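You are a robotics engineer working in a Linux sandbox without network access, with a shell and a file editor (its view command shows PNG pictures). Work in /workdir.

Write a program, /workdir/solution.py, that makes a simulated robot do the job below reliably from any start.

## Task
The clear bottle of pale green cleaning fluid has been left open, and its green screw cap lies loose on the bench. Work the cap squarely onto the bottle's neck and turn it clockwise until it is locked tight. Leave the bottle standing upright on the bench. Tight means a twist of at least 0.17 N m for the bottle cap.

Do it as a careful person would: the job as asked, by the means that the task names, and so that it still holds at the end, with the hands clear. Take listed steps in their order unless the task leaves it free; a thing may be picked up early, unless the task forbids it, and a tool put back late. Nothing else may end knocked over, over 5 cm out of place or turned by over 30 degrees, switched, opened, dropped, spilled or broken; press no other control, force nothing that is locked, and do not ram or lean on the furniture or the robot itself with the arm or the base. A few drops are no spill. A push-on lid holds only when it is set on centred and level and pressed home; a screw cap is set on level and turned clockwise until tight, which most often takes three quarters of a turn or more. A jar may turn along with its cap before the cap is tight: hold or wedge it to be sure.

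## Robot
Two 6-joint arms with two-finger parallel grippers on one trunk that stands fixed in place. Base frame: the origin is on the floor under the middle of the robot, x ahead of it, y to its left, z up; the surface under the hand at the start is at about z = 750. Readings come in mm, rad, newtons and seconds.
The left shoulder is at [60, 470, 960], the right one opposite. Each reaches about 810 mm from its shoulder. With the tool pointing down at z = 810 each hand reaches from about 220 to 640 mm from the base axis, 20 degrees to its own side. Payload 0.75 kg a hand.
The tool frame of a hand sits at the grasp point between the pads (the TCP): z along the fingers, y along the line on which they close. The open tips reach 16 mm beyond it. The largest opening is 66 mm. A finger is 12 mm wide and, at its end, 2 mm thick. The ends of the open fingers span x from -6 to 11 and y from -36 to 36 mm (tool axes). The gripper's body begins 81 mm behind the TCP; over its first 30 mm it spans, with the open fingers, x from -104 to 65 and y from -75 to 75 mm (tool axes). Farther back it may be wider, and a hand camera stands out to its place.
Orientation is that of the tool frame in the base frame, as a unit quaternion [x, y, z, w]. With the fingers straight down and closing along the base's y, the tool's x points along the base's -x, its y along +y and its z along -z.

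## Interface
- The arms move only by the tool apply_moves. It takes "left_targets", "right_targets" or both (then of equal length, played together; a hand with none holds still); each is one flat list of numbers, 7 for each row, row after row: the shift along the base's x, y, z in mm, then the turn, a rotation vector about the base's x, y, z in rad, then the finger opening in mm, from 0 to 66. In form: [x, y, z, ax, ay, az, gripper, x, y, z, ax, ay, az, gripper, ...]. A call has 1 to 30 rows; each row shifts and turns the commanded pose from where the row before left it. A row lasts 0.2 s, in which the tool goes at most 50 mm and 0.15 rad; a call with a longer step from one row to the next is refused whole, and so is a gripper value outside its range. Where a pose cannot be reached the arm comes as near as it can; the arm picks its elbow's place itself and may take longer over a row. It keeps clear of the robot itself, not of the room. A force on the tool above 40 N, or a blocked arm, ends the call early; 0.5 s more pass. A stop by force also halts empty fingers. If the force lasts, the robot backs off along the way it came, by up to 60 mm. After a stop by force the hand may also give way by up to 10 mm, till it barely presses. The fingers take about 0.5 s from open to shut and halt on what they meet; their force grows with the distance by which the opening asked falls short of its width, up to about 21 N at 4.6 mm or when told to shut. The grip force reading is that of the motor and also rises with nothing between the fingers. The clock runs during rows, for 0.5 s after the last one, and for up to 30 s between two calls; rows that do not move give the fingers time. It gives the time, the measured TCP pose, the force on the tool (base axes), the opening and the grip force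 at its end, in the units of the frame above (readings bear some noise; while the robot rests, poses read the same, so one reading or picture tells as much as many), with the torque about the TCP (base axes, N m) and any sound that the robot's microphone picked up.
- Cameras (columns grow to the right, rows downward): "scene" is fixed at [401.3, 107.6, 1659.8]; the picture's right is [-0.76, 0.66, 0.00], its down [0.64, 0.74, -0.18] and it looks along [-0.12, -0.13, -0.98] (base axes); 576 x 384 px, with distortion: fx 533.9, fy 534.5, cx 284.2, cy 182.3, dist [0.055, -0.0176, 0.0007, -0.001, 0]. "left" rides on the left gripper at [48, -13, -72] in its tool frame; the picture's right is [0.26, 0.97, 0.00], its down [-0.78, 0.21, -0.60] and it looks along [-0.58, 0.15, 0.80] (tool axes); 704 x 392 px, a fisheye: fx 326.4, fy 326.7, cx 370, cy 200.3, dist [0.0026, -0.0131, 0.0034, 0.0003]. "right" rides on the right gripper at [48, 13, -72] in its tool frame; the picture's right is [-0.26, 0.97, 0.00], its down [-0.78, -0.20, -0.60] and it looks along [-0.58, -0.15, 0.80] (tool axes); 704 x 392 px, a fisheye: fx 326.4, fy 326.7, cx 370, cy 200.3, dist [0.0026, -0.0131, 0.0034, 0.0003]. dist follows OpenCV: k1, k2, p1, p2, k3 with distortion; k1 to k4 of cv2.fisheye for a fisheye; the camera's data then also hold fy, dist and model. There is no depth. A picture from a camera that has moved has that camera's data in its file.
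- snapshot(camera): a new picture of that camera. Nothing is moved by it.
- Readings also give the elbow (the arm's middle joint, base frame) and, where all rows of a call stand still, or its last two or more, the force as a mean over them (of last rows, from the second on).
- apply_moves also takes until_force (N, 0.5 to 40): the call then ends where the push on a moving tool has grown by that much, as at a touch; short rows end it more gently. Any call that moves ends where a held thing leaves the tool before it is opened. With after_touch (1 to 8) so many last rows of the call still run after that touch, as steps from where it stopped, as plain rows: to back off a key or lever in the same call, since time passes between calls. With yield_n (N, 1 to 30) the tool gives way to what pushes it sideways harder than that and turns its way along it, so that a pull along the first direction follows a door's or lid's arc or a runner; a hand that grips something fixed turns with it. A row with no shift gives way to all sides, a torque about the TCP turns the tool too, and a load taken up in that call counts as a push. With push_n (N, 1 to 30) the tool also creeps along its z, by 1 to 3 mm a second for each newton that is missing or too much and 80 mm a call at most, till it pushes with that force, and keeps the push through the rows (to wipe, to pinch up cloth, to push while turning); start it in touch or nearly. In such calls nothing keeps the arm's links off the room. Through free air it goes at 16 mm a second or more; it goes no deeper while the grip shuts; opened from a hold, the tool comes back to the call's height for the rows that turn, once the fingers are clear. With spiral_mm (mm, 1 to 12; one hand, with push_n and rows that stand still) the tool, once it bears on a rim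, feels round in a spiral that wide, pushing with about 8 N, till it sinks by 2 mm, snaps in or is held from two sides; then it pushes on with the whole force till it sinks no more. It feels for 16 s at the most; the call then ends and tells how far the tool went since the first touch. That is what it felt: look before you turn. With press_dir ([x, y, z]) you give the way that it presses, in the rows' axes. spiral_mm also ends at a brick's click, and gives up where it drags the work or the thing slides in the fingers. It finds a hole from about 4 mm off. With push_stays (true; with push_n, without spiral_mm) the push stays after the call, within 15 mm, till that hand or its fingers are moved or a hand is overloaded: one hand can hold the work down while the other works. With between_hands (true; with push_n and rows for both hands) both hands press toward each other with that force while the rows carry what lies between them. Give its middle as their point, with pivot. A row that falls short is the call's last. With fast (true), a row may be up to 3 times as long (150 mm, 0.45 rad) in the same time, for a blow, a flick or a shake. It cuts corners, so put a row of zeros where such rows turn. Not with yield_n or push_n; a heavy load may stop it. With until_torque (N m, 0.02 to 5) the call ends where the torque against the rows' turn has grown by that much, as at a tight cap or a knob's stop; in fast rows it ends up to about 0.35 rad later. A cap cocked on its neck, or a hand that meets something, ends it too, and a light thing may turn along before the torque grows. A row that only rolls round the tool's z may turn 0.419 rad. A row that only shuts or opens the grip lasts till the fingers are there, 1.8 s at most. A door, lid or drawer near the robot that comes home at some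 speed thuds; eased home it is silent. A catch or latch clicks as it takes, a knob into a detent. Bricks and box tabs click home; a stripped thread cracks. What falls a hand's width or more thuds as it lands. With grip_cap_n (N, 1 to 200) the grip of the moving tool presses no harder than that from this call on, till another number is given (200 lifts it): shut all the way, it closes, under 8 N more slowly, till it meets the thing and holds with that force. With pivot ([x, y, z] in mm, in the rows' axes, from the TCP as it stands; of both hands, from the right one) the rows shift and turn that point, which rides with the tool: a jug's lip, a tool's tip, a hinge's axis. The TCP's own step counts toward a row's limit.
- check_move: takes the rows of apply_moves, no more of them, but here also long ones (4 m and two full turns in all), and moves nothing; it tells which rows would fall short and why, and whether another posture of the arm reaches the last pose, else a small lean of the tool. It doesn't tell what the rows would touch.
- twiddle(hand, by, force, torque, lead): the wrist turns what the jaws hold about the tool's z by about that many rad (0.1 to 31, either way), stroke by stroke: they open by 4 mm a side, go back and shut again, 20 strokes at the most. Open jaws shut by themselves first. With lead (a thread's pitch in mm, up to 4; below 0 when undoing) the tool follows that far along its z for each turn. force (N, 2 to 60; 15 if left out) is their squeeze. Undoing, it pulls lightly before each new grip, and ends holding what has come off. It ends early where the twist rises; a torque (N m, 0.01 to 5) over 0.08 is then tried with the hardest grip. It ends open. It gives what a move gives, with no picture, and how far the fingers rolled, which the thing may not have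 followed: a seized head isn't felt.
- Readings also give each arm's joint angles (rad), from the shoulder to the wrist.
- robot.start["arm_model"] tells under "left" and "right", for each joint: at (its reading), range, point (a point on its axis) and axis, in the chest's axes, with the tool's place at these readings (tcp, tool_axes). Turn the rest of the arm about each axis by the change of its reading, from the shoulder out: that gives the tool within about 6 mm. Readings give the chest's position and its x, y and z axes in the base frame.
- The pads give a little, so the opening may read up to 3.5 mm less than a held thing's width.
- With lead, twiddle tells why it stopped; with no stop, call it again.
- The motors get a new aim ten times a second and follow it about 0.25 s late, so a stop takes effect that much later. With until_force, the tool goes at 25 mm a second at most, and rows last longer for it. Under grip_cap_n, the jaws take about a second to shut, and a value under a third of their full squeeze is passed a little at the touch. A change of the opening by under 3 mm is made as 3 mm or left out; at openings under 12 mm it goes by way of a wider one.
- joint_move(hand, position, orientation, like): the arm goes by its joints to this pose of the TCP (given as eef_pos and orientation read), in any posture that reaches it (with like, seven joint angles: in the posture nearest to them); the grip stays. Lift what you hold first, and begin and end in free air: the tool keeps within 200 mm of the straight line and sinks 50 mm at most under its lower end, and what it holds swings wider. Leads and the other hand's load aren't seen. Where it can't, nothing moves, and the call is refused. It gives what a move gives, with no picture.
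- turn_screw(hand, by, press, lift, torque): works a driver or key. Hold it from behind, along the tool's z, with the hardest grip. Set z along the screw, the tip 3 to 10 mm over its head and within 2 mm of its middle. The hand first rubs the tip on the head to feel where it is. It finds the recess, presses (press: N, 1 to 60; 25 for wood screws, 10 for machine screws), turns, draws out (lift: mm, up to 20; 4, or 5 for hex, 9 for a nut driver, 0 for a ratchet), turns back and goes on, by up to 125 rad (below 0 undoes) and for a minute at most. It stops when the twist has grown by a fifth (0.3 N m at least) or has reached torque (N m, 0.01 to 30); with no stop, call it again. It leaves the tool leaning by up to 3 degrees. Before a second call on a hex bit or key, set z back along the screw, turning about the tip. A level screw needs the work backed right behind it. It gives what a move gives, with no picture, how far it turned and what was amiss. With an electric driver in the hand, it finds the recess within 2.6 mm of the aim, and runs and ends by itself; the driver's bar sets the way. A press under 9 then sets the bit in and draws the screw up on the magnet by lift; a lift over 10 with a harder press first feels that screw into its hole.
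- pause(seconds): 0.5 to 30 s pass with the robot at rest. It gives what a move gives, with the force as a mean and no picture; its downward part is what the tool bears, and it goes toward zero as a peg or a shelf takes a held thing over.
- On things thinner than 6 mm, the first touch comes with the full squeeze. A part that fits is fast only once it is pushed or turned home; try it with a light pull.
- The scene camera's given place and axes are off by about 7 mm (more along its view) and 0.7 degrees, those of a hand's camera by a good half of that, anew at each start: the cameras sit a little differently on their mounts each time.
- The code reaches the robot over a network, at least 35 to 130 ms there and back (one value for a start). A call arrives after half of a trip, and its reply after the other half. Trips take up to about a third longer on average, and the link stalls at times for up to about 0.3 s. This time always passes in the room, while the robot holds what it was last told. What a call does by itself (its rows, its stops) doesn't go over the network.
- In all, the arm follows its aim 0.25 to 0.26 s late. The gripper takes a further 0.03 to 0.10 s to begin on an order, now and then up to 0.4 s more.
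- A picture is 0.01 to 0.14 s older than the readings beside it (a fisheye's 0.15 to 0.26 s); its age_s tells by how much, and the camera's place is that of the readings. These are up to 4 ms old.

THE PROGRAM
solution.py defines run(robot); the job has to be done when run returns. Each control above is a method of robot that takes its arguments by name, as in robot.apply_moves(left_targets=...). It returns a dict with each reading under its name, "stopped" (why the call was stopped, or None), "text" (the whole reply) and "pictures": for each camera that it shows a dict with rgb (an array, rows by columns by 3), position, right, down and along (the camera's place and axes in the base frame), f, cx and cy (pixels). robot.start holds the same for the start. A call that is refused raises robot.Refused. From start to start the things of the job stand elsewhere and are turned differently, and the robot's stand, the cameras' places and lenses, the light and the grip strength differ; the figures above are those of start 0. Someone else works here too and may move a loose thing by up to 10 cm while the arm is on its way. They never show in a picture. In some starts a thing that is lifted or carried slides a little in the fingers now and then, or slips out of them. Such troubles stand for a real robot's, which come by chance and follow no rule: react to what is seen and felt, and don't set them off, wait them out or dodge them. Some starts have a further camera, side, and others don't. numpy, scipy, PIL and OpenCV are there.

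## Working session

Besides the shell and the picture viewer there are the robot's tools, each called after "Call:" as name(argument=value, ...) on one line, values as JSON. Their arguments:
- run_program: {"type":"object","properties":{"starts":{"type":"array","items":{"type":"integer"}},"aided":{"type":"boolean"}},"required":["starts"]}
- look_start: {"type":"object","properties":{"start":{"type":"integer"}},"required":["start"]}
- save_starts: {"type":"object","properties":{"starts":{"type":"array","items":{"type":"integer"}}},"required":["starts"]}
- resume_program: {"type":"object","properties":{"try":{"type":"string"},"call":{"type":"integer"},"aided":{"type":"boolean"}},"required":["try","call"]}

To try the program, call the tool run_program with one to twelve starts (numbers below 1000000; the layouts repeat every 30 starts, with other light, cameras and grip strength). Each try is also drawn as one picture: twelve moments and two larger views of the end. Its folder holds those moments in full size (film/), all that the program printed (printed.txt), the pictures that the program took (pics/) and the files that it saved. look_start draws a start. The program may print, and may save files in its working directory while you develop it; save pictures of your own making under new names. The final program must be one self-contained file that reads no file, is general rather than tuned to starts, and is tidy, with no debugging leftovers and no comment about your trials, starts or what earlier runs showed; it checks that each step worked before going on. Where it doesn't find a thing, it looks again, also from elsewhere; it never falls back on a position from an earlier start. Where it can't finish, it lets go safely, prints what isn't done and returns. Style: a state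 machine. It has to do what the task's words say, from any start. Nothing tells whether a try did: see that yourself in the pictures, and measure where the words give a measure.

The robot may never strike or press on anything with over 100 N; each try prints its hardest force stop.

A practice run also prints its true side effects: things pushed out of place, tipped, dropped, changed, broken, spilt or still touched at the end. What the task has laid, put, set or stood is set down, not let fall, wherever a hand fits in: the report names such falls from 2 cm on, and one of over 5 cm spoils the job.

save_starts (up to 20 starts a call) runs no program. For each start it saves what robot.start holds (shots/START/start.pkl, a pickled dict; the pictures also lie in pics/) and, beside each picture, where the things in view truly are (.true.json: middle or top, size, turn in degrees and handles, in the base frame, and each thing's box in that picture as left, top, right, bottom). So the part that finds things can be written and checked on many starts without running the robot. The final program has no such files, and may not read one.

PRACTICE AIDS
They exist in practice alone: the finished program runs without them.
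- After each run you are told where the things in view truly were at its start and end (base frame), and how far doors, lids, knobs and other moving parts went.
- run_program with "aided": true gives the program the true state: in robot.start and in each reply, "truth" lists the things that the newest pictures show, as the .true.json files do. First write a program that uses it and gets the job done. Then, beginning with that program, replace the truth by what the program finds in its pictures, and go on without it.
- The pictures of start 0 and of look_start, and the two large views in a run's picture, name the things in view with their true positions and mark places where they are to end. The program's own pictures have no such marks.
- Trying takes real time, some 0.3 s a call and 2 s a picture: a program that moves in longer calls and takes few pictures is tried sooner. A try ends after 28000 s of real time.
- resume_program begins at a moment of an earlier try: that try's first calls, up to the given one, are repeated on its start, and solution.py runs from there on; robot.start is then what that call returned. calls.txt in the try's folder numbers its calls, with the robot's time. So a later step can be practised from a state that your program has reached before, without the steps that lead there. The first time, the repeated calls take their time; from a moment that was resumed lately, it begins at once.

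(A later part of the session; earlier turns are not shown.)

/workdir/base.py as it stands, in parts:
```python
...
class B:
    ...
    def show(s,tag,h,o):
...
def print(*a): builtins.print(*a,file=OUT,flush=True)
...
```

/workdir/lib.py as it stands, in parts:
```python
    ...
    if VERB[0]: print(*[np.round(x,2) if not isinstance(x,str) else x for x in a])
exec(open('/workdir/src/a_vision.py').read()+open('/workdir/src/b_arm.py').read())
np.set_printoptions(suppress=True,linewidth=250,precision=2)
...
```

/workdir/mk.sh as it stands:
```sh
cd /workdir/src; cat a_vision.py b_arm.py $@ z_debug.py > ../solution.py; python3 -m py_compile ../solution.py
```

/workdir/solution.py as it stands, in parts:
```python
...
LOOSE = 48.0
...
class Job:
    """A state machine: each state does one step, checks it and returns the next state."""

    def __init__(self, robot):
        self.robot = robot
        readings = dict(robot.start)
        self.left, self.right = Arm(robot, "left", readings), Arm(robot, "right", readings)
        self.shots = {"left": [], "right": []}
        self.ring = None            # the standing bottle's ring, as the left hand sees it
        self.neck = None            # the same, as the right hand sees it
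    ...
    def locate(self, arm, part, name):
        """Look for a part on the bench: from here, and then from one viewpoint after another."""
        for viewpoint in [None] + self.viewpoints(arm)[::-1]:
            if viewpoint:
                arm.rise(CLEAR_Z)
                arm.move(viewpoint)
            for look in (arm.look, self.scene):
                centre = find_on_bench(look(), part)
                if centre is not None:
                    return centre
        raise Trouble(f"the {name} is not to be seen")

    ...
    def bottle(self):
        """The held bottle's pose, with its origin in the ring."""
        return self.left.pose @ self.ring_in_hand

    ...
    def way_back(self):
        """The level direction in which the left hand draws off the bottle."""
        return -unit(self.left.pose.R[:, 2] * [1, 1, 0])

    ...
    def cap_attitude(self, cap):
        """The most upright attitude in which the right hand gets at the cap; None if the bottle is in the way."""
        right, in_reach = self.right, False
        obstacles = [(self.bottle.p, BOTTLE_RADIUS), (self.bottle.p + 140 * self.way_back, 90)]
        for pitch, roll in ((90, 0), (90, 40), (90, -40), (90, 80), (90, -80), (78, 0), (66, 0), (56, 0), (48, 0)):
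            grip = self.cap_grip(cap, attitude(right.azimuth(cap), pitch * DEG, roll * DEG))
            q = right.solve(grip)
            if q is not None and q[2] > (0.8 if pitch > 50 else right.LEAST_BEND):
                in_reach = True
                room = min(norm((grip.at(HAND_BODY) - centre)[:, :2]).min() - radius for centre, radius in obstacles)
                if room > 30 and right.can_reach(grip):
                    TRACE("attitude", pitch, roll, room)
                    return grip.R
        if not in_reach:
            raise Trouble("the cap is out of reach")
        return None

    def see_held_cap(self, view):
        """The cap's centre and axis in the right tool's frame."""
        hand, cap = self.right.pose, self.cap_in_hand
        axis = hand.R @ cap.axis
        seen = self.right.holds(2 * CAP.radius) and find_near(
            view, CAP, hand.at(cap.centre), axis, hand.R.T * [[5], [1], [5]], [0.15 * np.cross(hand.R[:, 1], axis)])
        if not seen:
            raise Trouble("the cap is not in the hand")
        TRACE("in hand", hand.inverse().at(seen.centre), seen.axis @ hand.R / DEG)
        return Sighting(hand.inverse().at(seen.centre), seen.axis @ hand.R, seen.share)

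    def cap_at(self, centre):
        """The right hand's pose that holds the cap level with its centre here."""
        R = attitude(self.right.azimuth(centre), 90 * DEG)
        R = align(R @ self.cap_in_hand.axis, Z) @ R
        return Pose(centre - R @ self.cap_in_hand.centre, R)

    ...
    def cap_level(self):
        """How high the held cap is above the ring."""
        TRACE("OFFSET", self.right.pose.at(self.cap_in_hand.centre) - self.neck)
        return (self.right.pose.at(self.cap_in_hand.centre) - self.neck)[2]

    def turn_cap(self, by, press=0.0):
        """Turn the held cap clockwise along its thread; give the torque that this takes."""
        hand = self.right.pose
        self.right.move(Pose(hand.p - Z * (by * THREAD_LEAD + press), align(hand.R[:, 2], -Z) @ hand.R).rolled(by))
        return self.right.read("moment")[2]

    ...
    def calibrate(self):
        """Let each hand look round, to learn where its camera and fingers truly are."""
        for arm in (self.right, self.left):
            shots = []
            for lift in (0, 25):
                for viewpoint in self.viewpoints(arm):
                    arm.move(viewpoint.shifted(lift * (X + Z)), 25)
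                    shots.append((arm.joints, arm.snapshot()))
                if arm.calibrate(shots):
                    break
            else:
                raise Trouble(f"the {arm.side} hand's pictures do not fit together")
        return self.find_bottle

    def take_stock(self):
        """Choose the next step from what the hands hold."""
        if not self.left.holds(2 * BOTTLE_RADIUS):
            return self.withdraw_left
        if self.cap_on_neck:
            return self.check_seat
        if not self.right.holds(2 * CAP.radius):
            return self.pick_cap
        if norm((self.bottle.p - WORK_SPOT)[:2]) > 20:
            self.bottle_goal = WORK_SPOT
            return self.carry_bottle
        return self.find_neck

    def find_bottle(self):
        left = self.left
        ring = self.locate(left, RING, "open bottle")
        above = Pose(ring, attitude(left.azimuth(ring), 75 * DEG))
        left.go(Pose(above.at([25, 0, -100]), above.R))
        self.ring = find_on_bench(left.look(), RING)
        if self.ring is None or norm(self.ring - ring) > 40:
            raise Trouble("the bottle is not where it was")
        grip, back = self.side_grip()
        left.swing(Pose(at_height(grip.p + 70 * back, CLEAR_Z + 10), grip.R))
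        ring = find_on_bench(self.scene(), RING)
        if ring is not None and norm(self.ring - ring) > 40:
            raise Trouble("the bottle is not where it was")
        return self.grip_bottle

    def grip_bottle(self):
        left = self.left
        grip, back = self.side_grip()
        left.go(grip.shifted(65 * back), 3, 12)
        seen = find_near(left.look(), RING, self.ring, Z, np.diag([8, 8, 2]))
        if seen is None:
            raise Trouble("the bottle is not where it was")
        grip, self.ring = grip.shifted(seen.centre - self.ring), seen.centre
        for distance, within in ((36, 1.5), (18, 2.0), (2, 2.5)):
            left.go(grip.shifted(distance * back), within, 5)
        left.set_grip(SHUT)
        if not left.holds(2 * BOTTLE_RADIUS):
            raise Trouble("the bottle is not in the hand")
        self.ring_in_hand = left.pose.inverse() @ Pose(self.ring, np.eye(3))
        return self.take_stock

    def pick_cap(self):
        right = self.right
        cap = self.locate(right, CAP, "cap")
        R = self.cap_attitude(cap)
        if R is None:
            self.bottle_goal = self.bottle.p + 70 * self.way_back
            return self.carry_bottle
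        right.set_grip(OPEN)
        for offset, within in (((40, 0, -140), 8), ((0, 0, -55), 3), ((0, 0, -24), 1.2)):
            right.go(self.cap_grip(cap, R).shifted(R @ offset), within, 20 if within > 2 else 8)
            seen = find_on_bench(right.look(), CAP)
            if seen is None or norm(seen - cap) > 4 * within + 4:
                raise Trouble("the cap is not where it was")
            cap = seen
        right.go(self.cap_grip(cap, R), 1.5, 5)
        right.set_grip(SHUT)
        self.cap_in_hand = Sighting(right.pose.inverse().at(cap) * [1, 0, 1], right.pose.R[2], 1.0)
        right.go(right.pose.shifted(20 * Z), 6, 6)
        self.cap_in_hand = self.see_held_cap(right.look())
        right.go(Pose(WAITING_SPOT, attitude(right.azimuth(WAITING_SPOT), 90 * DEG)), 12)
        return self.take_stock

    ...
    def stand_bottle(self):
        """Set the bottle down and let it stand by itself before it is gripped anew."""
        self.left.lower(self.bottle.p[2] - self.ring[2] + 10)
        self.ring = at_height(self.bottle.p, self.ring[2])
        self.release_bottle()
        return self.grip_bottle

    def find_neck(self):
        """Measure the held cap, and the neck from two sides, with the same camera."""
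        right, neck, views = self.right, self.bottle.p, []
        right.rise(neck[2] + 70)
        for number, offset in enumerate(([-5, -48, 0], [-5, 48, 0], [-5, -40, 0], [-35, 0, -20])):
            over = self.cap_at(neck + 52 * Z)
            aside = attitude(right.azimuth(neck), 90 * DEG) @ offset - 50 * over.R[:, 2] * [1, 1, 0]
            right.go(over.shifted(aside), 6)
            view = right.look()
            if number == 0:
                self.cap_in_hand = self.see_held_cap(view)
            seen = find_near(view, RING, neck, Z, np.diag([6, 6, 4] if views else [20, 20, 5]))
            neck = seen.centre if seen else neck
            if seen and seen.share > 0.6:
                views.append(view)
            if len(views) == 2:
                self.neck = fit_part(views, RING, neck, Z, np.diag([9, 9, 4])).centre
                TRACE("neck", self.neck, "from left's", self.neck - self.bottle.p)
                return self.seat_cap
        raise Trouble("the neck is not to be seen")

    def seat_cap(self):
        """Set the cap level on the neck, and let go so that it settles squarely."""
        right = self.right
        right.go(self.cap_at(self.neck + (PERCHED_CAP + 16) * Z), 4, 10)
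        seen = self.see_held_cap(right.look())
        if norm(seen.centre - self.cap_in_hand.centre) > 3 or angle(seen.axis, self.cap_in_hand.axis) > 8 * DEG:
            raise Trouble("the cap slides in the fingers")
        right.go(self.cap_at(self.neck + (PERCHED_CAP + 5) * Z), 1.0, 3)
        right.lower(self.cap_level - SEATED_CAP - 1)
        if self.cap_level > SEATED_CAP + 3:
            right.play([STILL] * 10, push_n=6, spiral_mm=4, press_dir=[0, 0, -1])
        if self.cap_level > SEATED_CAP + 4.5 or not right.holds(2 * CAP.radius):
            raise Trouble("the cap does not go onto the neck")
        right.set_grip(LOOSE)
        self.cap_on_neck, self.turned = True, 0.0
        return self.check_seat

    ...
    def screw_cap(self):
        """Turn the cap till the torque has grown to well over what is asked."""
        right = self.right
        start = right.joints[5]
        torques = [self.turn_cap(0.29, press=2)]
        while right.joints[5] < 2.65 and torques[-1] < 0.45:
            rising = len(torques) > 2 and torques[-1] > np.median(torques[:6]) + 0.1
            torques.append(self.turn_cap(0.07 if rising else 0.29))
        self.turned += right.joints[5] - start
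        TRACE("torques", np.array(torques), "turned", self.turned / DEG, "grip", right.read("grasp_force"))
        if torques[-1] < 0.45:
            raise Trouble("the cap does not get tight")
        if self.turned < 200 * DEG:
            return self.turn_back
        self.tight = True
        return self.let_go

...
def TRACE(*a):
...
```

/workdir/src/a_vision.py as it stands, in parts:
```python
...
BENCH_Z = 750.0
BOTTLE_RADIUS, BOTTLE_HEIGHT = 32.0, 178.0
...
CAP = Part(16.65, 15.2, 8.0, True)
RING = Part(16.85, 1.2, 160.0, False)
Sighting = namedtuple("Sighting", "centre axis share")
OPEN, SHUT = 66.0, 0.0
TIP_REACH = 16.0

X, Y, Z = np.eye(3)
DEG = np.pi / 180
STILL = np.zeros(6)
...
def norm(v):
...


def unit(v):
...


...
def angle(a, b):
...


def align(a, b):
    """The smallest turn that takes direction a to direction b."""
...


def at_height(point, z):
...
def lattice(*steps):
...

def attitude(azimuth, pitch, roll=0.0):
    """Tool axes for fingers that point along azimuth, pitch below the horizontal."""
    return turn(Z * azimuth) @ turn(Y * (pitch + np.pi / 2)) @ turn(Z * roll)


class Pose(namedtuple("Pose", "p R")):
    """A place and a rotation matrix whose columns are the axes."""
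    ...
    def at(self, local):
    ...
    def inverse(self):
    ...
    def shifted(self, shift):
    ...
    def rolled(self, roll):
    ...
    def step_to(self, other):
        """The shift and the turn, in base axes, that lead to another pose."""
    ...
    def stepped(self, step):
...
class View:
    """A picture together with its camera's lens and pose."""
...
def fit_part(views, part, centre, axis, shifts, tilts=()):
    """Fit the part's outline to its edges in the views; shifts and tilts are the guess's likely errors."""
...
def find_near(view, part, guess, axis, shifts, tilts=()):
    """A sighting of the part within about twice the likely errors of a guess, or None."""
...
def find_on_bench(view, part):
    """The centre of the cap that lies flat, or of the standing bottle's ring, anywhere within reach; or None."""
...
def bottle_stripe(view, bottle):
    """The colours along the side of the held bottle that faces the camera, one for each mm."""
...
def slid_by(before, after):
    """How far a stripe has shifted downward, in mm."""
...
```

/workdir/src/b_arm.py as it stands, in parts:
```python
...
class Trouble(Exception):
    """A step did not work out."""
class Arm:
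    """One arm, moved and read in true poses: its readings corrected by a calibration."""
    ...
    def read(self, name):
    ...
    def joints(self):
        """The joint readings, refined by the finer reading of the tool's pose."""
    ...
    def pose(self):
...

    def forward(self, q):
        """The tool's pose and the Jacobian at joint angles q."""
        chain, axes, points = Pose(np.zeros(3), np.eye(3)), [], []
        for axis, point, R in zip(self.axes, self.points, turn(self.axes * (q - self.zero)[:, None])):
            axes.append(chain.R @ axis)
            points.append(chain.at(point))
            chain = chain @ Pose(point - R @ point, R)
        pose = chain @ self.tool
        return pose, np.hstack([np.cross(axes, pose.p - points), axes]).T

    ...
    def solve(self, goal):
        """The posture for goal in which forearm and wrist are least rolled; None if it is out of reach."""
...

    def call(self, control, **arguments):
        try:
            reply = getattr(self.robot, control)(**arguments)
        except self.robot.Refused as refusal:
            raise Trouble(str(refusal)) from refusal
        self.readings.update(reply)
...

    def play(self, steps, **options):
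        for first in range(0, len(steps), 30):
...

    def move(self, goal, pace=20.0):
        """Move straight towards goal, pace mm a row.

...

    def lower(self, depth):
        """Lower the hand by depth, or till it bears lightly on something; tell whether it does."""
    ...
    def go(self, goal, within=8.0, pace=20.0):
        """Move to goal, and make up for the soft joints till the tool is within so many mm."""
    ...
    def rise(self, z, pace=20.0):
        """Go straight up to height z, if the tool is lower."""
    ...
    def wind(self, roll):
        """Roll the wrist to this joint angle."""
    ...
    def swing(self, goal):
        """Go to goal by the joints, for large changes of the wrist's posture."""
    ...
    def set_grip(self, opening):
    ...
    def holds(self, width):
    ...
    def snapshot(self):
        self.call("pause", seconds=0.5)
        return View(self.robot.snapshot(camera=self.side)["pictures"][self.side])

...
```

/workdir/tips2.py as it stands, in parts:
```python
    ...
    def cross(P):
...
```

```bash
cd /workdir && python3 - <<'E'
p='src/b_arm.py';s=open(p).read()
def rep(a,b):
    global s
    assert a in s,a
    s=s.replace(a,b)
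a=s.index("    def play(self");b=s.index("    def move(self")
s=s[:a]+'''    def apply(self, steps, **options):
        rows = [float(value) for step in steps for value in (*step, self.grip)]
        return self.call("apply_moves", **{f"{self.side}_targets": rows}, **options)

    def play(self, steps):
        for first in range(0, len(steps), 30):
            stopped = self.apply(steps[first:first + 30])["stopped"]
            if stopped:
                raise Trouble(stopped)

'''+s[b:]
open(p,'w').write(s)
E
cat > src/c_job.py <<'E'

# --------------------------------------------------------------------- job

# Viewpoints of each hand: place, then azimuth, pitch and roll in degrees.
TOURS = {
    "right": [((330, -200, 990), 0, 88, 40), ((400, -130, 1000), 20, 60, 80), ((330, -260, 1020), -20, 62, -20),
              ((420, -220, 985), 15, 75, 10), ((310, -130, 1040), -20, 50, 45), ((390, -150, 985), 0, 85, 75),
              ((320, -220, 985), 0, 88, 5)],
    "left": [((340, 140, 1000), 0, 88, -55), ((390, 60, 1000), -20, 62, -80), ((300, 170, 1040), 20, 65, -5),
             ((400, 130, 990), 0, 82, -10), ((310, 60, 1030), 15, 48, -40), ((400, 90, 1050), -15, 40, -25),
             ((300, 200, 1010), 0, 85, -10)]}
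WORK_SPOT = np.array([375.0, -70.0, BENCH_Z])       # where both hands reach well
WAITING_SPOT = WORK_SPOT + [25, -170, 40]           # for the right hand, while the bottle is brought
CLEAR_Z = BENCH_Z + BOTTLE_HEIGHT + 72
GRIP_LEVEL = 76.0
PERCHED_CAP, SEATED_CAP, TIGHT_CAP = 26.0, 16.5, 13.5       # the cap's centre above the ring
THREAD_LEAD = 3.5 / (2 * np.pi)
LEAST_TURN = 200 * DEG      # a cap that binds sooner is cocked
STROKE = 2.7                # how far the wrist rolls to either side
TIGHT_TORQUE = 0.17
HAND_BODY = lattice(np.linspace(-116, 65, 10), np.linspace(-75, 75, 9), [-81])
MOST_STEPS, MOST_TROUBLES = 120, 10


def level_distance(a, b):
    return norm((a - b)[..., :2])


class Job:
    """A state machine: each state does one step, checks it and returns the next state."""

    def __init__(self, robot):
        self.robot = robot
        readings = dict(robot.start)
        self.left, self.right = Arm(robot, "left", readings), Arm(robot, "right", readings)
        self.ring = None            # the standing bottle's ring, as the left hand sees it
        self.neck = None            # the same, as the right hand sees it
        self.ring_in_hand = None
        self.cap_in_hand = None
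        self.bottle_goal = None     # where the bottle's foot is to be carried
        self.cap_on_neck = False
        self.turned = 0.0
        self.torques = []
        self.tight = False
        self.standing = False

    # ------------------------------------------------------------- helpers

    def scene(self):
        return View(self.robot.snapshot(camera="scene")["pictures"]["scene"])

    @staticmethod
    def viewpoints(arm):
        return [arm.facing(np.array(place, float), pitch * DEG, roll * DEG, azimuth * DEG)
                for place, azimuth, pitch, roll in TOURS[arm.side]]

    def locate(self, arm, part, name):
        """Look for a part on the bench: from here, and then from one viewpoint after another."""
        for viewpoint in self.viewpoints(arm):
            for look in (arm.look, self.scene):
                centre = find_on_bench(look(), part)
                if centre is not None:
                    return centre
            arm.move(viewpoint)
        raise Trouble(f"the {name} is not to be seen")

    @property
    def bottle(self):
        """The held bottle's pose, with its origin in the ring."""
        return self.left.pose @ self.ring_in_hand

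    @property
    def way_back(self):
        """The level direction in which the left hand draws off the bottle."""
        return -unit(self.left.pose.R[:, 2] * [1, 1, 0])

    def side_grip(self, ring, back=0.0):
        """The left hand's pose so far back from gripping the bottle; near the shoulder it is steeper and slanted."""
        reach = level_distance(ring, self.left.shoulder)
        pitch, slant = np.interp(reach, [400, 450], [33, 17]), np.interp(reach, [320, 400], [-35, 0])
        grip = self.left.facing(ring - (RING.level - GRIP_LEVEL) * Z, pitch * DEG, 0.0, slant * DEG)
        return grip.shifted(-back * unit(grip.R[:, 2] * [1, 1, 0]))

    @staticmethod
    def overhead(grip):
        """The pose from which the left hand comes down beside the bottle."""
        return Pose(at_height(grip.p, CLEAR_Z), attitude(np.arctan2(grip.R[1, 2], grip.R[0, 2]), 17 * DEG))

    @staticmethod
    def cap_grip(cap, R):
        return Pose(cap - R @ [1.0, 0, 7.0] + 2.5 * Z, R)

    def cap_attitude(self, cap):
        """The most upright attitude in which the right hand gets at the cap; None if the bottle is in the way."""
        right, bottle = self.right, self.bottle.p
        leans = (90, 0), (90, 40), (90, -40), (90, 80), (90, -80), (78, 0), (66, 0), (56, 0), (46, 0)
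        grips = [self.cap_grip(cap, right.facing(cap, pitch * DEG, roll * DEG).R) for pitch, roll in leans]
        grips = [grip for grip in grips if right.at_ease(grip)] or grips[-1:]
        if right.solve(grips[-1]) is None:
            raise Trouble("the cap is out of reach")
        for grip in grips:
            body = grip.at(HAND_BODY)
            if (level_distance(bottle, right.shoulder) > level_distance(cap, right.shoulder)
                    and level_distance(body, bottle).min() > BOTTLE_RADIUS + 30
                    and level_distance(body, bottle + 140 * self.way_back).min() > 120):
                TRACE("attitude", 90 - angle(grip.R[:, 2], -Z) / DEG + .1, right.solve(grip)[5] / DEG)
                return grip.R
        return None

    def see_held_cap(self, view):
        """The cap's centre and axis in the right tool's frame."""
        hand, cap = self.right.pose, self.cap_in_hand
        axis = hand.R @ cap.axis
        seen = self.right.holds(2 * CAP.radius) and find_near(
            view, CAP, hand.at(cap.centre), axis, hand.R.T * [[5], [1], [5]], [0.15 * np.cross(hand.R[:, 1], axis)])
        if not seen:
            raise Trouble("the cap is not in the hand")
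        TRACE("in hand", hand.inverse().at(seen.centre), seen.axis @ hand.R / DEG)
        return Sighting(hand.inverse().at(seen.centre), seen.axis @ hand.R, seen.share)

    def cap_at(self, centre):
        """The right hand's pose that holds the cap level with its centre here."""
        R = self.right.facing(centre).R
        R = align(R @ self.cap_in_hand.axis, Z) @ R
        return Pose(centre - R @ self.cap_in_hand.centre, R)

    @property
    def cap_level(self):
        """How high the held cap is above the ring."""
        TRACE("OFFSET", self.right.pose.at(self.cap_in_hand.centre) - self.neck)
        return (self.right.pose.at(self.cap_in_hand.centre) - self.neck)[2]

    def hover_over_neck(self, roll):
        right = self.right
        right.set_grip(LOOSE)
        right.rise(self.neck[2] + SEATED_CAP + 35, 6)
        right.go(right.facing(self.neck + (SEATED_CAP + 32) * Z, roll=right.joints[5]), 6)
        right.wind(roll)

    def grip_seated_cap(self):
        right = self.right
        grip = right.facing(self.neck + (SEATED_CAP + 7) * Z, roll=right.joints[5])
        right.go(grip.shifted(20 * Z), 2, 6)
        right.go(grip, 1.0, 4)
        right.set_grip(SHUT)
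        if not right.holds(2 * CAP.radius):
            raise Trouble("the fingers do not find the cap on the neck")

    def turn_cap(self, by, press=0.0):
        """Turn the held cap clockwise along its thread; give the torque that this takes."""
        right = self.right
        hand, roll = right.pose, right.joints[5]
        right.move(Pose(hand.p - Z * (by * THREAD_LEAD + press), align(hand.R[:, 2], -Z) @ hand.R).rolled(by))
        self.turned += right.joints[5] - roll
        return right.read("moment")[2]

    def twist(self, count):
        """The mean of the last torques, less the wrist's own friction, which the first ones show."""
        return sum(self.torques[-count:]) / count - np.clip(np.mean(self.torques[:10]), 0.03, 0.1)

    def lower_bottle(self):
        self.left.lower(self.bottle.p[2] - self.ring[2] + 10)
        self.ring = at_height(self.bottle.p, self.ring[2])

    def release_bottle(self):
        self.left.set_grip(OPEN)
        self.left.move(self.left.pose.shifted(65 * self.way_back), 5)

    def free_right_hand(self):
        """Leave the cap on the neck, or else lay it on the bench, and draw the hand back."""
        right = self.right
        if right.holds(2 * CAP.radius) and not self.cap_on_neck:
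            right.move(right.pose.shifted(40 * Z), 6)
            right.go(right.facing(at_height(WAITING_SPOT, right.pose.p[2])), 12)
            right.go(right.facing(WAITING_SPOT))
            right.lower(40)
        right.set_grip(LOOSE)
        right.move(right.pose.shifted(45 * Z), 6)
        right.wind(0.0)
        right.go(self.viewpoints(right)[-1], 12)

    # -------------------------------------------------------------- states

    def calibrate(self):
        """Let each hand look round, to learn where its camera and fingers truly are."""
        for arm in (self.right, self.left):
            shots = []
            for shift in (0, 25):
                for viewpoint in self.viewpoints(arm):
                    arm.move(viewpoint.shifted(shift * (X + Z)), 25)
                    shots.append((arm.joints, arm.snapshot()))
                if arm.calibrate(shots):
                    break
            else:
                raise Trouble(f"the {arm.side} hand's pictures do not fit together")
        return self.find_bottle

    def find_bottle(self):
        """Find the bottle by the green ring on its neck, and bring the left hand round to its side."""
        left = self.left
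        above = left.facing(self.locate(left, RING, "open bottle"), 75 * DEG)
        left.go(Pose(above.at([25, 0, -100]), above.R))
        ring = find_on_bench(left.look(), RING)
        if ring is None or norm(ring - above.p) > 45:
            raise Trouble("the bottle is not where it was")
        left.swing(self.overhead(self.side_grip(ring, 70)))
        self.ring, again = ring, find_on_bench(self.scene(), RING)
        if again is not None and norm(again - ring) > 45:
            raise Trouble("the bottle is not where it was")
        return self.grip_bottle

    def grip_bottle(self):
        left = self.left
        left.go(self.side_grip(self.ring, 65), 3, 12)
        seen = find_near(left.look(), RING, self.ring, Z, np.diag([8, 8, 2]))
        if seen is None:
            raise Trouble("the bottle is not where it was")
        self.ring = seen.centre
        for back, within in ((36, 1.5), (18, 2.0), (2, 2.5)):
            left.go(self.side_grip(self.ring, back), within, 5)
        left.set_grip(SHUT)
        if not left.holds(2 * BOTTLE_RADIUS):
            raise Trouble("the bottle is not in the hand")
        self.ring_in_hand = left.pose.inverse() @ Pose(self.ring, np.eye(3))
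        return self.take_stock

    def take_stock(self):
        """Choose the next step from what the hands hold."""
        if not self.left.holds(2 * BOTTLE_RADIUS):
            return self.withdraw_left
        if self.cap_on_neck:
            return self.check_seat
        if not self.right.holds(2 * CAP.radius):
            return self.pick_cap
        if level_distance(self.bottle.p, WORK_SPOT) > 20:
            self.bottle_goal = WORK_SPOT + 12 * Z
            return self.carry_bottle
        return self.find_neck

    def pick_cap(self):
        right = self.right
        cap = self.locate(right, CAP, "cap")
        R = self.cap_attitude(cap)
        if R is None:
            lift = 12 if self.bottle.p[1] > cap[1] else CAP.height + 8
            self.bottle_goal = np.array([WORK_SPOT[0] + 35, cap[1] + 210, BENCH_Z + lift])
            return self.carry_bottle
        right.set_grip(OPEN)
        for offset, within in (((40, 0, -140), 8), ((0, 0, -55), 3), ((0, 0, -24), 1.2)):
            right.go(self.cap_grip(cap, R).shifted(R @ offset), within, 20 if within > 2 else 8)
            seen = find_on_bench(right.look(), CAP)
            if seen is None or norm(seen - cap) > 4 * within + 8:
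                raise Trouble("the cap is not where it was")
            cap = seen
        right.go(self.cap_grip(cap, R), 1.5, 5)
        right.set_grip(SHUT)
        self.cap_in_hand = Sighting(right.pose.inverse().at(cap) * [1, 0, 1], right.pose.R[2], 1.0)
        right.go(right.pose.shifted(20 * Z), 6, 6)
        self.cap_in_hand = self.see_held_cap(right.look())
        right.go(right.facing(WAITING_SPOT), 12)
        return self.take_stock

    def carry_bottle(self):
        """Carry the open bottle upright just above the bench, and stop if it slides in the fingers."""
        left, lift = self.left, (self.bottle_goal[2] - BENCH_Z) * Z
        stripe = bottle_stripe(left.look(), self.bottle)
        start = self.bottle.shifted(lift)
        fingers = self.side_grip(self.bottle_goal).R[:, 2] * [1, 1, 0]
        way = start.step_to(Pose(at_height(self.bottle_goal, start.p[2]), align(-self.way_back, fingers) @ start.R))
        left.go(left.pose.shifted(lift), 5, 4)
        for share in np.linspace(0, 1, int(norm(way[:3]) / 35) + 2)[1:]:
            slid = slid_by(stripe, bottle_stripe(left.look(), self.bottle))
            TRACE("slid", slid)
            if slid > 3 or not left.holds(2 * BOTTLE_RADIUS):
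                break
            left.move(start.stepped(share * way) @ self.ring_in_hand.inverse(), 8)
        return self.stand_bottle

    def stand_bottle(self):
        """Set the bottle down and let it stand by itself before it is gripped anew."""
        self.lower_bottle()
        self.release_bottle()
        return self.grip_bottle

    def find_neck(self):
        """Measure the held cap, and the neck from two sides, with the same camera."""
        right, neck, views = self.right, self.bottle.p, []
        right.rise(neck[2] + 70)
        for number, offset in enumerate(([-5, -48, 0], [-5, 48, 0], [-5, -40, 0], [-35, 0, -20])):
            over = self.cap_at(neck + 52 * Z)
            right.go(over.shifted(right.facing(neck).R @ offset - 50 * over.R[:, 2] * [1, 1, 0]), 6)
            view = right.look()
            if number == 0:
                self.cap_in_hand = self.see_held_cap(view)
            seen = find_near(view, RING, neck, Z, np.diag([6, 6, 4] if views else [20, 20, 5]))
            neck = seen.centre if seen else neck
            if seen and seen.share > 0.6:
                views.append(view)
            if len(views) == 2:
                self.neck = fit_part(views, RING, neck, Z, np.diag([9, 9, 4])).centre
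                TRACE("neck", self.neck, "from left's", self.neck - self.bottle.p)
                return self.seat_cap
        raise Trouble("the neck is not to be seen")

    def seat_cap(self):
        """Set the cap level on the neck, and feel for the opening if it bears on the rim."""
        right = self.right
        right.go(self.cap_at(self.neck + (PERCHED_CAP + 16) * Z), 4, 10)
        seen = self.see_held_cap(right.look())
        if norm(seen.centre - self.cap_in_hand.centre) > 3.5 or angle(seen.axis, self.cap_in_hand.axis) > 9 * DEG:
            raise Trouble("the cap slides in the fingers")
        right.go(self.cap_at(self.neck + (PERCHED_CAP + 5) * Z), 1.0, 3)
        right.lower(self.cap_level - SEATED_CAP - 1)
        if self.cap_level > SEATED_CAP + 3:
            right.apply([STILL] * 10, push_n=6, spiral_mm=4, press_dir=[0, 0, -1])
        if self.cap_level > SEATED_CAP + 4.5:
            raise Trouble("the cap does not go onto the neck")
        self.cap_on_neck, self.turned, self.torques = True, 0.0, []
        return self.check_seat

    def check_seat(self):
        """Let go of the cap so that it settles squarely, and see that it has."""
        self.hover_over_neck(-STROKE)
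        view, cap = self.right.look(), self.neck + SEATED_CAP * Z
        seen = find_near(view, CAP, cap, Z, np.diag([3, 3, 4]))
        TRACE("seat", seen and seen.centre - self.neck)
        if seen and norm(seen.centre - cap) < 5.5:
            return self.screw_cap
        bare = find_near(view, RING, self.neck, Z, np.diag([3, 3, 2]))
        if bare and bare.share > 0.7:
            self.cap_on_neck = False
            raise Trouble("the cap has fallen off the neck")
        return self.turn_back

    def turn_back(self):
        """Turn a cocked cap anticlockwise, out of the thread, so that it can drop into place."""
        self.hover_over_neck(STROKE)
        self.grip_seated_cap()
        while self.turned > -2 and self.right.joints[5] > 0.2 - STROKE:
            self.turn_cap(-0.29)
        self.turned, self.torques = 0.0, []
        raise Trouble("the cap did not sit squarely")

    def screw_cap(self):
        """Turn the cap till the twist is well over what is asked; the fewer readings tell so, the more."""
        self.grip_seated_cap()
        self.torques.append(self.turn_cap(0.15, press=2))
        while not any(self.twist(count) > TIGHT_TORQUE + margin for count, margin in ((1, 0.22), (6, 0.08), (12, 0.03))):
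            if self.right.joints[5] > STROKE:
                TRACE("torques", np.array(self.torques), "turned", self.turned / DEG, "grip", self.right.read("grasp_force"))
                raise Trouble("the cap is not tight yet")
            self.torques.append(self.turn_cap(0.07 if self.twist(1) > 0.09 else 0.25))
        TRACE("torques", np.array(self.torques), "turned", self.turned / DEG, "grip", self.right.read("grasp_force"))
        self.tight = self.turned > LEAST_TURN
        return self.let_go if self.tight else self.turn_back

    def let_go(self):
        """Take both hands off, and see that the bottle stands by itself with its cap on."""
        right, cap = self.right, self.neck + TIGHT_CAP * Z
        right.set_grip(LOOSE)
        right.rise(cap[2] + 65, 8)
        self.release_bottle()
        for shift in (-30 * Y, 30 * Z):
            seen = find_near(right.look(), CAP, cap, Z, np.diag([8, 8, 4]))
            TRACE("final", seen and seen.centre - self.neck)
            self.standing = self.standing or seen is not None
            right.move(right.pose.shifted(shift))
        return self.clear_right

    def withdraw_left(self):
        """Take the left hand off the bottle and back to where it overlooks the bench."""
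        left = self.left
        if left.pose.p[2] < CLEAR_Z - 50:
            if level_distance(left.pose.p, self.ring) < 55:
                self.release_bottle()
            left.go(self.overhead(left.pose))
        left.swing(self.viewpoints(left)[-1])
        return self.find_bottle

    def withdraw_right(self):
        if not self.cap_on_neck:
            self.free_right_hand()
        return self.take_stock

    def clear_right(self):
        self.free_right_hand()
        return self.clear_left

    def clear_left(self):
        if self.left.grip == SHUT:
            self.lower_bottle()
            self.release_bottle()
        self.left.move(self.left.pose.shifted(50 * self.way_back + 20 * Z))
        return None

    def run(self):
        remedies = {self.calibrate: self.calibrate, self.find_bottle: self.withdraw_left,
                    self.grip_bottle: self.withdraw_left, self.withdraw_left: self.withdraw_left,
                    self.carry_bottle: self.stand_bottle, self.stand_bottle: self.withdraw_left,
                    self.let_go: self.clear_right}
        endings = {self.clear_right: self.clear_left, self.clear_left: None}
        state, steps, troubles = self.calibrate, 0, 0
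        while state:
            steps += 1
            if (steps > MOST_STEPS or troubles > MOST_TROUBLES) and state not in endings:
                state = self.clear_right
            TRACE("=====", state.__name__)
            try:
                state = state()
            except Trouble as trouble:
                TRACE("TROUBLE", trouble)
                print(f"{state.__name__}: {trouble}")
                troubles += 1
                state = {**remedies, **endings}.get(state, self.withdraw_right)

    def report(self):
        if not self.cap_on_neck:
            return "Not done: the cap is not on the bottle."
        if not self.tight:
            return "Not done: the cap is on the bottle's neck, but not tight."
        if not self.standing:
            return "Not confirmed: the cap was turned tight, but the bottle was not seen standing afterwards."
        return f"Done: the cap is tight after {self.turned / DEG:.0f} degrees, at {self.twist(2):.2f} N m."


def run(robot):
    job = Job(robot)
    job.run()
    print(job.report())
E
python3 - <<'E'
p='/workdir/src/b_arm.py';s=open(p).read()
s=s.replace('''    def forward(self, q):''','''    def facing(self, point, pitch=np.pi / 2, roll=0.0, slant=0.0):
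        """The pose at a point with the fingers pointing away from the shoulder, pitch below the horizontal."""
        return Pose(point, attitude(self.azimuth(point) + slant, pitch, roll))

    def forward(self, q):''')
s=s.replace('''    def call(self, control''','''    def at_ease(self, goal):
        """Whether goal is reached with neither the elbow nor the wrist stretched straight."""
        q = self.solve(goal)
        return q is not None and q[2] > 0.8 and abs(q[4]) > 0.25

    def call(self, control''')
open(p,'w').write(s)
p='/workdir/src/a_vision.py';s=open(p).read()
s=s.replace("OPEN, SHUT = 66.0, 0.0\nTIP_REACH = 16.0\n","OPEN, LOOSE, SHUT = 66.0, 48.0, 0.0\n")
open(p,'w').write(s)
E
cd /workdir; sh mk.sh c_job.py; python3 -m pyflakes solution.py 2>&1 | head
```

```text
python3.13: No module named pyflakes
```

Call:
run_program(starts=[21,24,27,12,29,10], aided=true)

```text
start 21: the program ran to its end; ended at 312 s after 196 calls; force stops 0; side effects: none; picture: runs/019_start21/film.png
truly, at the start (base frame, mm): cleaning fluid bottle middle [341.0, 149.0, 839.0], turned -47.0 degrees; fan rotor middle [497.0, 459.0, 1156.0], turned to -0.2 degrees (shut 0.0, open 360.0); tilting fan head middle [497.0, 489.0, 1157.0], turned to -0.0 degrees (shut 0.0, open 30.0); bottle cap middle [370.0, 0.0, 758.0], turned -90.0 degrees; speaker module middle [599.0, 256.0, 800.0], turned -85.0 degrees; speaker module middle [592.0, -27.0, 789.0], turned -88.0 degrees; opened phone middle [647.0, 280.0, 800.0], turned -85.0 degrees; table fan middle [501.0, 524.0, 935.0], turned -90.0 degrees; logic board middle [657.0, 272.0, 799.0], turned -85.0 degrees; opened phone middle [659.0, 277.0, 793.0], turned -82.0 degrees; mobile phone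 middle [660.0, 274.0, 786.0], turned -88.0 degrees; opened phone middle [642.0, -6.0, 789.0], turned -88.0 degrees
truly, at the end (base frame, mm): cleaning fluid bottle middle [383.0, -76.0, 839.0], turned -47.0 degrees; bottle cap middle [383.0, -76.0, 923.0], turned 23.0 degrees; speaker module middle [592.0, -27.0, 789.0], turned -88.0 degrees; opened phone middle [642.0, -6.0, 789.0], turned -88.0 degrees; logic board middle [652.0, -14.0, 788.0], turned -88.0 degrees; tweezer arm middle [659.0, -136.0, 792.0], turned to 3.2 degrees (shut 0.0, open 3.0); curved tweezers middle [669.0, -139.0, 787.0], turned -5.0 degrees; rear camera middle [703.0, -24.0, 789.0], turned -88.0 degrees; repair mat middle [700.0, 0.0, 786.0], turned -88.0 degrees; lap desk middle [717.0, 28.0, 766.0], turned -90.0 degrees; connector plate middle [725.0, 58.0, 786.0], turned -87.0 degrees; logic board middle [657.0, 272.0, 799.0], turned -85.0 degrees; opened phone middle [647.0, 280.0, 800.0], turned -85.0 degrees; right folding leg middle [718.0, -87.0, 760.0], turned to 0.1 degrees (shut 0.0, open 102.0); left folding leg middle [718.0, 143.0, 760.0], turned to 0.1 degrees (shut 0.0, open 102.0); opened phone middle [659.0, 277.0, 793.0], turned -82.0 degrees
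truly, parts that move: fan rotor turns from 0 (shut) to 360 (open) degrees: -0.2 at the start, -0.2 to -0.2 on the way, -0.2 at the end; tilting fan head turns from 0 (shut) to 30 (open) degrees: -0 at the start, -0 to -0 on the way, -0 at the end; tweezer arm turns from 0 (shut) to 3 (open) degrees: 3.2 at the start, 3.2 to 3.2 on the way, 3.2 at the end; fan dial turns from 0 (shut) to 120 (open) degrees: 0 at the start, 0 to 0 on the way, 0 at the end; cross screwdriver swivel turns from 0 (shut) to 360 (open) degrees: -1.6 at the start, -1.6 to -1.6 on the way, -1.6 at the end; lamp switch turns from -12 (shut) to 12 (open) degrees: 12 at the start, 12 to 12 on the way, 12 at the end; left folding leg turns from 0 (shut) to 102 (open) degrees: 0.1 at the start, 0.1 to 0.1 on the way, 0.1 at the end; right folding leg turns from 0 (shut) to 102 (open) degrees: 0.1 at the start, 0.1 to 0.1 on the way, 0.1 at the end
Done: the cap is tight after 289 degrees, at 0.42 N m.

start 24: the program ran to its end; ended at 334 s after 225 calls; force stops 0; side effects: none; picture: runs/019_start24/film.png
truly, at the start (base frame, mm): cleaning fluid bottle middle [419.0, 35.0, 839.0], turned -137.0 degrees; bottle cap middle [420.0, -100.0, 758.0], turned -90.0 degrees; fan rotor middle [547.0, 360.0, 1156.0], turned to -0.2 degrees (shut 0.0, open 360.0); tilting fan head middle [547.0, 389.0, 1157.0], turned to -0.0 degrees (shut 0.0, open 30.0); speaker module middle [642.0, -127.0, 789.0], turned -88.0 degrees; fan dial middle [516.0, 431.0, 951.0], turned to 0.0 degrees (shut 0.0, open 120.0)
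truly, at the end (base frame, mm): cleaning fluid bottle middle [369.0, -64.0, 839.0], turned -148.0 degrees; bottle cap middle [369.0, -64.0, 923.0], turned -11.0 degrees; speaker module middle [649.0, 156.0, 800.0], turned -85.0 degrees; speaker module middle [642.0, -127.0, 789.0], turned -88.0 degrees; opened phone middle [692.0, -106.0, 789.0], turned -88.0 degrees; opened phone middle [697.0, 180.0, 800.0], turned -85.0 degrees; logic board middle [707.0, 173.0, 799.0], turned -85.0 degrees; logic board middle [702.0, -114.0, 788.0], turned -88.0 degrees; opened phone middle [709.0, 178.0, 793.0], turned -81.0 degrees; mobile phone middle [710.0, 174.0, 786.0], turned -88.0 degrees; tweezer arm middle [709.0, -236.0, 792.0], turned to 3.2 degrees (shut 0.0, open 3.0)
truly, parts that move: fan rotor turns from 0 (shut) to 360 (open) degrees: -0.2 at the start, -0.2 to -0.2 on the way, -0.2 at the end; tilting fan head turns from 0 (shut) to 30 (open) degrees: -0 at the start, -0 to -0 on the way, -0 at the end; fan dial turns from 0 (shut) to 120 (open) degrees: 0 at the start, 0 to 0 on the way, 0 at the end; tweezer arm turns from 0 (shut) to 3 (open) degrees: 3.2 at the start, 3.2 to 3.2 on the way, 3.2 at the end; lamp switch turns from -12 (shut) to 12 (open) degrees: 12 at the start, 12 to 12 on the way, 12 at the end; left folding leg turns from 0 (shut) to 102 (open) degrees: 0.1 at the start, 0.1 to 0.1 on the way, 0.1 at the end; cross screwdriver swivel turns from 0 (shut) to 360 (open) degrees: -1.6 at the start, -1.6 to -1.6 on the way, -1.6 at the end; right folding leg turns from 0 (shut) to 102 (open) degrees: 0.1 at the start, 0.1 to 0.1 on the way, 0.1 at the end
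Done: the cap is tight after 291 degrees, at 0.39 N m.

start 27: the program ran to its end; ended at 296 s after 195 calls; force stops 0; side effects: none; picture: runs/019_start27/film.png
truly, at the start (base frame, mm): cleaning fluid bottle middle [441.0, 158.0, 839.0], turned -34.0 degrees; bottle cap middle [420.0, -50.0, 758.0], turned -90.0 degrees; fan rotor middle [547.0, 409.0, 1156.0], turned to -0.2 degrees (shut 0.0, open 360.0); tilting fan head middle [547.0, 439.0, 1157.0], turned to -0.0 degrees (shut 0.0, open 30.0); speaker module middle [642.0, -77.0, 789.0], turned -88.0 degrees; fan dial middle [516.0, 481.0, 951.0], turned to 0.0 degrees (shut 0.0, open 120.0); opened phone middle [692.0, -56.0, 789.0], turned -88.0 degrees; logic board middle [702.0, -64.0, 788.0], turned -88.0 degrees
truly, at the end (base frame, mm): cleaning fluid bottle middle [365.0, -71.0, 839.0], turned -60.0 degrees; bottle cap middle [365.0, -71.0, 923.0], turned 1.0 degrees; speaker module middle [642.0, -77.0, 789.0], turned -88.0 degrees; speaker module middle [649.0, 206.0, 800.0], turned -85.0 degrees; opened phone middle [692.0, -56.0, 789.0], turned -88.0 degrees; logic board middle [702.0, -64.0, 788.0], turned -88.0 degrees; opened phone middle [697.0, 230.0, 800.0], turned -85.0 degrees; logic board middle [707.0, 222.0, 799.0], turned -85.0 degrees; tweezer arm middle [709.0, -186.0, 792.0], turned to 3.2 degrees (shut 0.0, open 3.0)
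truly, parts that move: fan rotor turns from 0 (shut) to 360 (open) degrees: -0.2 at the start, -0.2 to -0.2 on the way, -0.2 at the end; tilting fan head turns from 0 (shut) to 30 (open) degrees: -0 at the start, -0 to -0 on the way, -0 at the end; fan dial turns from 0 (shut) to 120 (open) degrees: 0 at the start, 0 to 0 on the way, 0 at the end; tweezer arm turns from 0 (shut) to 3 (open) degrees: 3.2 at the start, 3.2 to 3.2 on the way, 3.2 at the end; lamp switch turns from -12 (shut) to 12 (open) degrees: 12 at the start, 12 to 12 on the way, 12 at the end; left folding leg turns from 0 (shut) to 102 (open) degrees: 0.1 at the start, 0.1 to 0.1 on the way, 0.1 at the end; right folding leg turns from 0 (shut) to 102 (open) degrees: 0.1 at the start, 0.1 to 0.1 on the way, 0.1 at the end; cross screwdriver swivel turns from 0 (shut) to 360 (open) degrees: -1.6 at the start, -1.6 to -1.6 on the way, -1.6 at the end
Done: the cap is tight after 279 degrees, at 0.25 N m.

start 12: the program ran to its end; ended at 378 s after 247 calls; force stops 0; side effects: none; picture: runs/019_start12/film.png
truly, at the start (base frame, mm): cleaning fluid bottle middle [329.0, 180.0, 839.0], turned -71.0 degrees; fan rotor middle [497.0, 459.0, 1156.0], turned to -0.2 degrees (shut 0.0, open 360.0); tilting fan head middle [497.0, 489.0, 1157.0], turned to -0.0 degrees (shut 0.0, open 30.0); bottle cap middle [370.0, 0.0, 758.0], turned -90.0 degrees; fan dial middle [466.0, 531.0, 951.0], turned to 0.0 degrees (shut 0.0, open 120.0); speaker module middle [592.0, -27.0, 789.0], turned -88.0 degrees; opened phone middle [642.0, -6.0, 789.0], turned -88.0 degrees
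truly, at the end (base frame, mm): cleaning fluid bottle middle [376.0, -58.0, 839.0], turned -98.0 degrees; bottle cap middle [376.0, -58.0, 923.0], turned 38.0 degrees; speaker module middle [592.0, -27.0, 789.0], turned -88.0 degrees; opened phone middle [642.0, -6.0, 789.0], turned -88.0 degrees; logic board middle [652.0, -14.0, 788.0], turned -88.0 degrees; tweezer arm middle [659.0, -136.0, 792.0], turned to 3.2 degrees (shut 0.0, open 3.0); curved tweezers middle [669.0, -139.0, 787.0], turned -5.0 degrees; rear camera middle [703.0, -24.0, 789.0], turned -88.0 degrees; repair mat middle [700.0, 0.0, 786.0], turned -88.0 degrees; opened phone middle [647.0, 280.0, 800.0], turned -85.0 degrees; lap desk middle [717.0, 28.0, 766.0], turned -90.0 degrees; opened phone middle [659.0, 277.0, 793.0], turned -82.0 degrees; mobile phone middle [660.0, 274.0, 786.0], turned -88.0 degrees; left folding leg middle [718.0, 143.0, 760.0], turned to 0.1 degrees (shut 0.0, open 102.0); right folding leg middle [718.0, -87.0, 760.0], turned to 0.1 degrees (shut 0.0, open 102.0); front camera middle [753.0, -10.0, 787.0], turned -88.0 degrees
truly, parts that move: fan rotor turns from 0 (shut) to 360 (open) degrees: -0.2 at the start, -0.2 to -0.2 on the way, -0.2 at the end; tilting fan head turns from 0 (shut) to 30 (open) degrees: -0 at the start, -0 to -0 on the way, -0 at the end; fan dial turns from 0 (shut) to 120 (open) degrees: 0 at the start, 0 to 0 on the way, 0 at the end; tweezer arm turns from 0 (shut) to 3 (open) degrees: 3.2 at the start, 3.2 to 3.2 on the way, 3.2 at the end; cross screwdriver swivel turns from 0 (shut) to 360 (open) degrees: -1.6 at the start, -1.6 to -1.6 on the way, -1.6 at the end; three-point screwdriver swivel turns from 0 (shut) to 360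 (open) degrees: 0 at the start, 0 to 0 on the way, 0 at the end; lamp switch turns from -12 (shut) to 12 (open) degrees: 12 at the start, 12 to 12 on the way, 12 at the end; left folding leg turns from 0 (shut) to 102 (open) degrees: 0.1 at the start, 0.1 to 0.1 on the way, 0.1 at the end
grip_bottle: the bottle is not where it was
grip_bottle: the bottle is not where it was
Done: the cap is tight after 273 degrees, at 0.39 N m.

start 29: the program ran to its end; ended at 313 s after 193 calls; force stops 0; side effects: none; picture: runs/019_start29/film.png
truly, at the start (base frame, mm): cleaning fluid bottle middle [423.0, 90.0, 839.0], turned 123.0 degrees; bottle cap middle [470.0, -100.0, 758.0], turned -90.0 degrees; fan rotor middle [597.0, 360.0, 1156.0], turned to -0.2 degrees (shut 0.0, open 360.0); tilting fan head middle [597.0, 389.0, 1157.0], turned to -0.0 degrees (shut 0.0, open 30.0)
truly, at the end (base frame, mm): cleaning fluid bottle middle [373.0, -63.0, 839.0], turned 104.0 degrees; bottle cap middle [373.0, -63.0, 923.0], turned 11.0 degrees; speaker module middle [699.0, 156.0, 800.0], turned -85.0 degrees; speaker module middle [692.0, -127.0, 789.0], turned -88.0 degrees; speaker module middle [712.0, 151.0, 793.0], turned -81.0 degrees
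truly, parts that move: fan rotor turns from 0 (shut) to 360 (open) degrees: -0.2 at the start, -0.2 to -0.2 on the way, -0.2 at the end; tilting fan head turns from 0 (shut) to 30 (open) degrees: -0 at the start, -0 to -0 on the way, -0 at the end; tweezer arm turns from 0 (shut) to 3 (open) degrees: 3.2 at the start, 3.2 to 3.2 on the way, 3.2 at the end; fan dial turns from 0 (shut) to 120 (open) degrees: 0 at the start, 0 to 0 on the way, 0 at the end; lamp switch turns from -12 (shut) to 12 (open) degrees: 12 at the start, 12 to 12 on the way, 12 at the end; left folding leg turns from 0 (shut) to 102 (open) degrees: 0.1 at the start, 0.1 to 0.1 on the way, 0.1 at the end; right folding leg turns from 0 (shut) to 102 (open) degrees: 0.1 at the start, 0.1 to 0.1 on the way, 0.1 at the end
Done: the cap is tight after 274 degrees, at 0.40 N m.

start 10: the program ran to its end; ended at 293 s after 187 calls; force stops 0; side effects: none; picture: runs/019_start10/film.png
truly, at the start (base frame, mm): cleaning fluid bottle middle [435.0, 100.0, 839.0], turned -113.0 degrees; bottle cap middle [420.0, -100.0, 758.0], turned -90.0 degrees; fan rotor middle [547.0, 360.0, 1156.0], turned to -0.2 degrees (shut 0.0, open 360.0); tilting fan head middle [547.0, 389.0, 1157.0], turned to -0.0 degrees (shut 0.0, open 30.0); speaker module middle [642.0, -127.0, 789.0], turned -88.0 degrees; opened phone middle [692.0, -106.0, 789.0], turned -88.0 degrees; table fan middle [551.0, 424.0, 935.0], turned -90.0 degrees
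truly, at the end (base frame, mm): cleaning fluid bottle middle [376.0, -68.0, 839.0], turned -112.0 degrees; bottle cap middle [376.0, -68.0, 923.0], turned -9.0 degrees; speaker module middle [649.0, 156.0, 800.0], turned -85.0 degrees; speaker module middle [642.0, -127.0, 789.0], turned -88.0 degrees; speaker module middle [662.0, 151.0, 793.0], turned -81.0 degrees; opened phone middle [692.0, -106.0, 789.0], turned -88.0 degrees; opened phone middle [697.0, 180.0, 800.0], turned -85.0 degrees; logic board middle [707.0, 173.0, 799.0], turned -85.0 degrees; logic board middle [702.0, -114.0, 788.0], turned -88.0 degrees; opened phone middle [709.0, 178.0, 793.0], turned -81.0 degrees; mobile phone middle [710.0, 174.0, 786.0], turned -88.0 degrees; tweezer arm middle [709.0, -236.0, 792.0], turned to 3.2 degrees (shut 0.0, open 3.0); curved tweezers middle [719.0, -239.0, 787.0], turned -5.0 degrees
truly, parts that move: fan rotor turns from 0 (shut) to 360 (open) degrees: -0.2 at the start, -0.2 to -0.2 on the way, -0.2 at the end; tilting fan head turns from 0 (shut) to 30 (open) degrees: -0 at the start, -0 to -0 on the way, -0 at the end; tweezer arm turns from 0 (shut) to 3 (open) degrees: 3.2 at the start, 3.2 to 3.2 on the way, 3.2 at the end; fan dial turns from 0 (shut) to 120 (open) degrees: 0 at the start, 0 to 0 on the way, 0 at the end; lamp switch turns from -12 (shut) to 12 (open) degrees: 12 at the start, 12 to 12 on the way, 12 at the end; left folding leg turns from 0 (shut) to 102 (open) degrees: 0.1 at the start, 0.1 to 0.1 on the way, 0.1 at the end; right folding leg turns from 0 (shut) to 102 (open) degrees: 0.1 at the start, 0.1 to 0.1 on the way, 0.1 at the end
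Done: the cap is tight after 288 degrees, at 0.35 N m.
```

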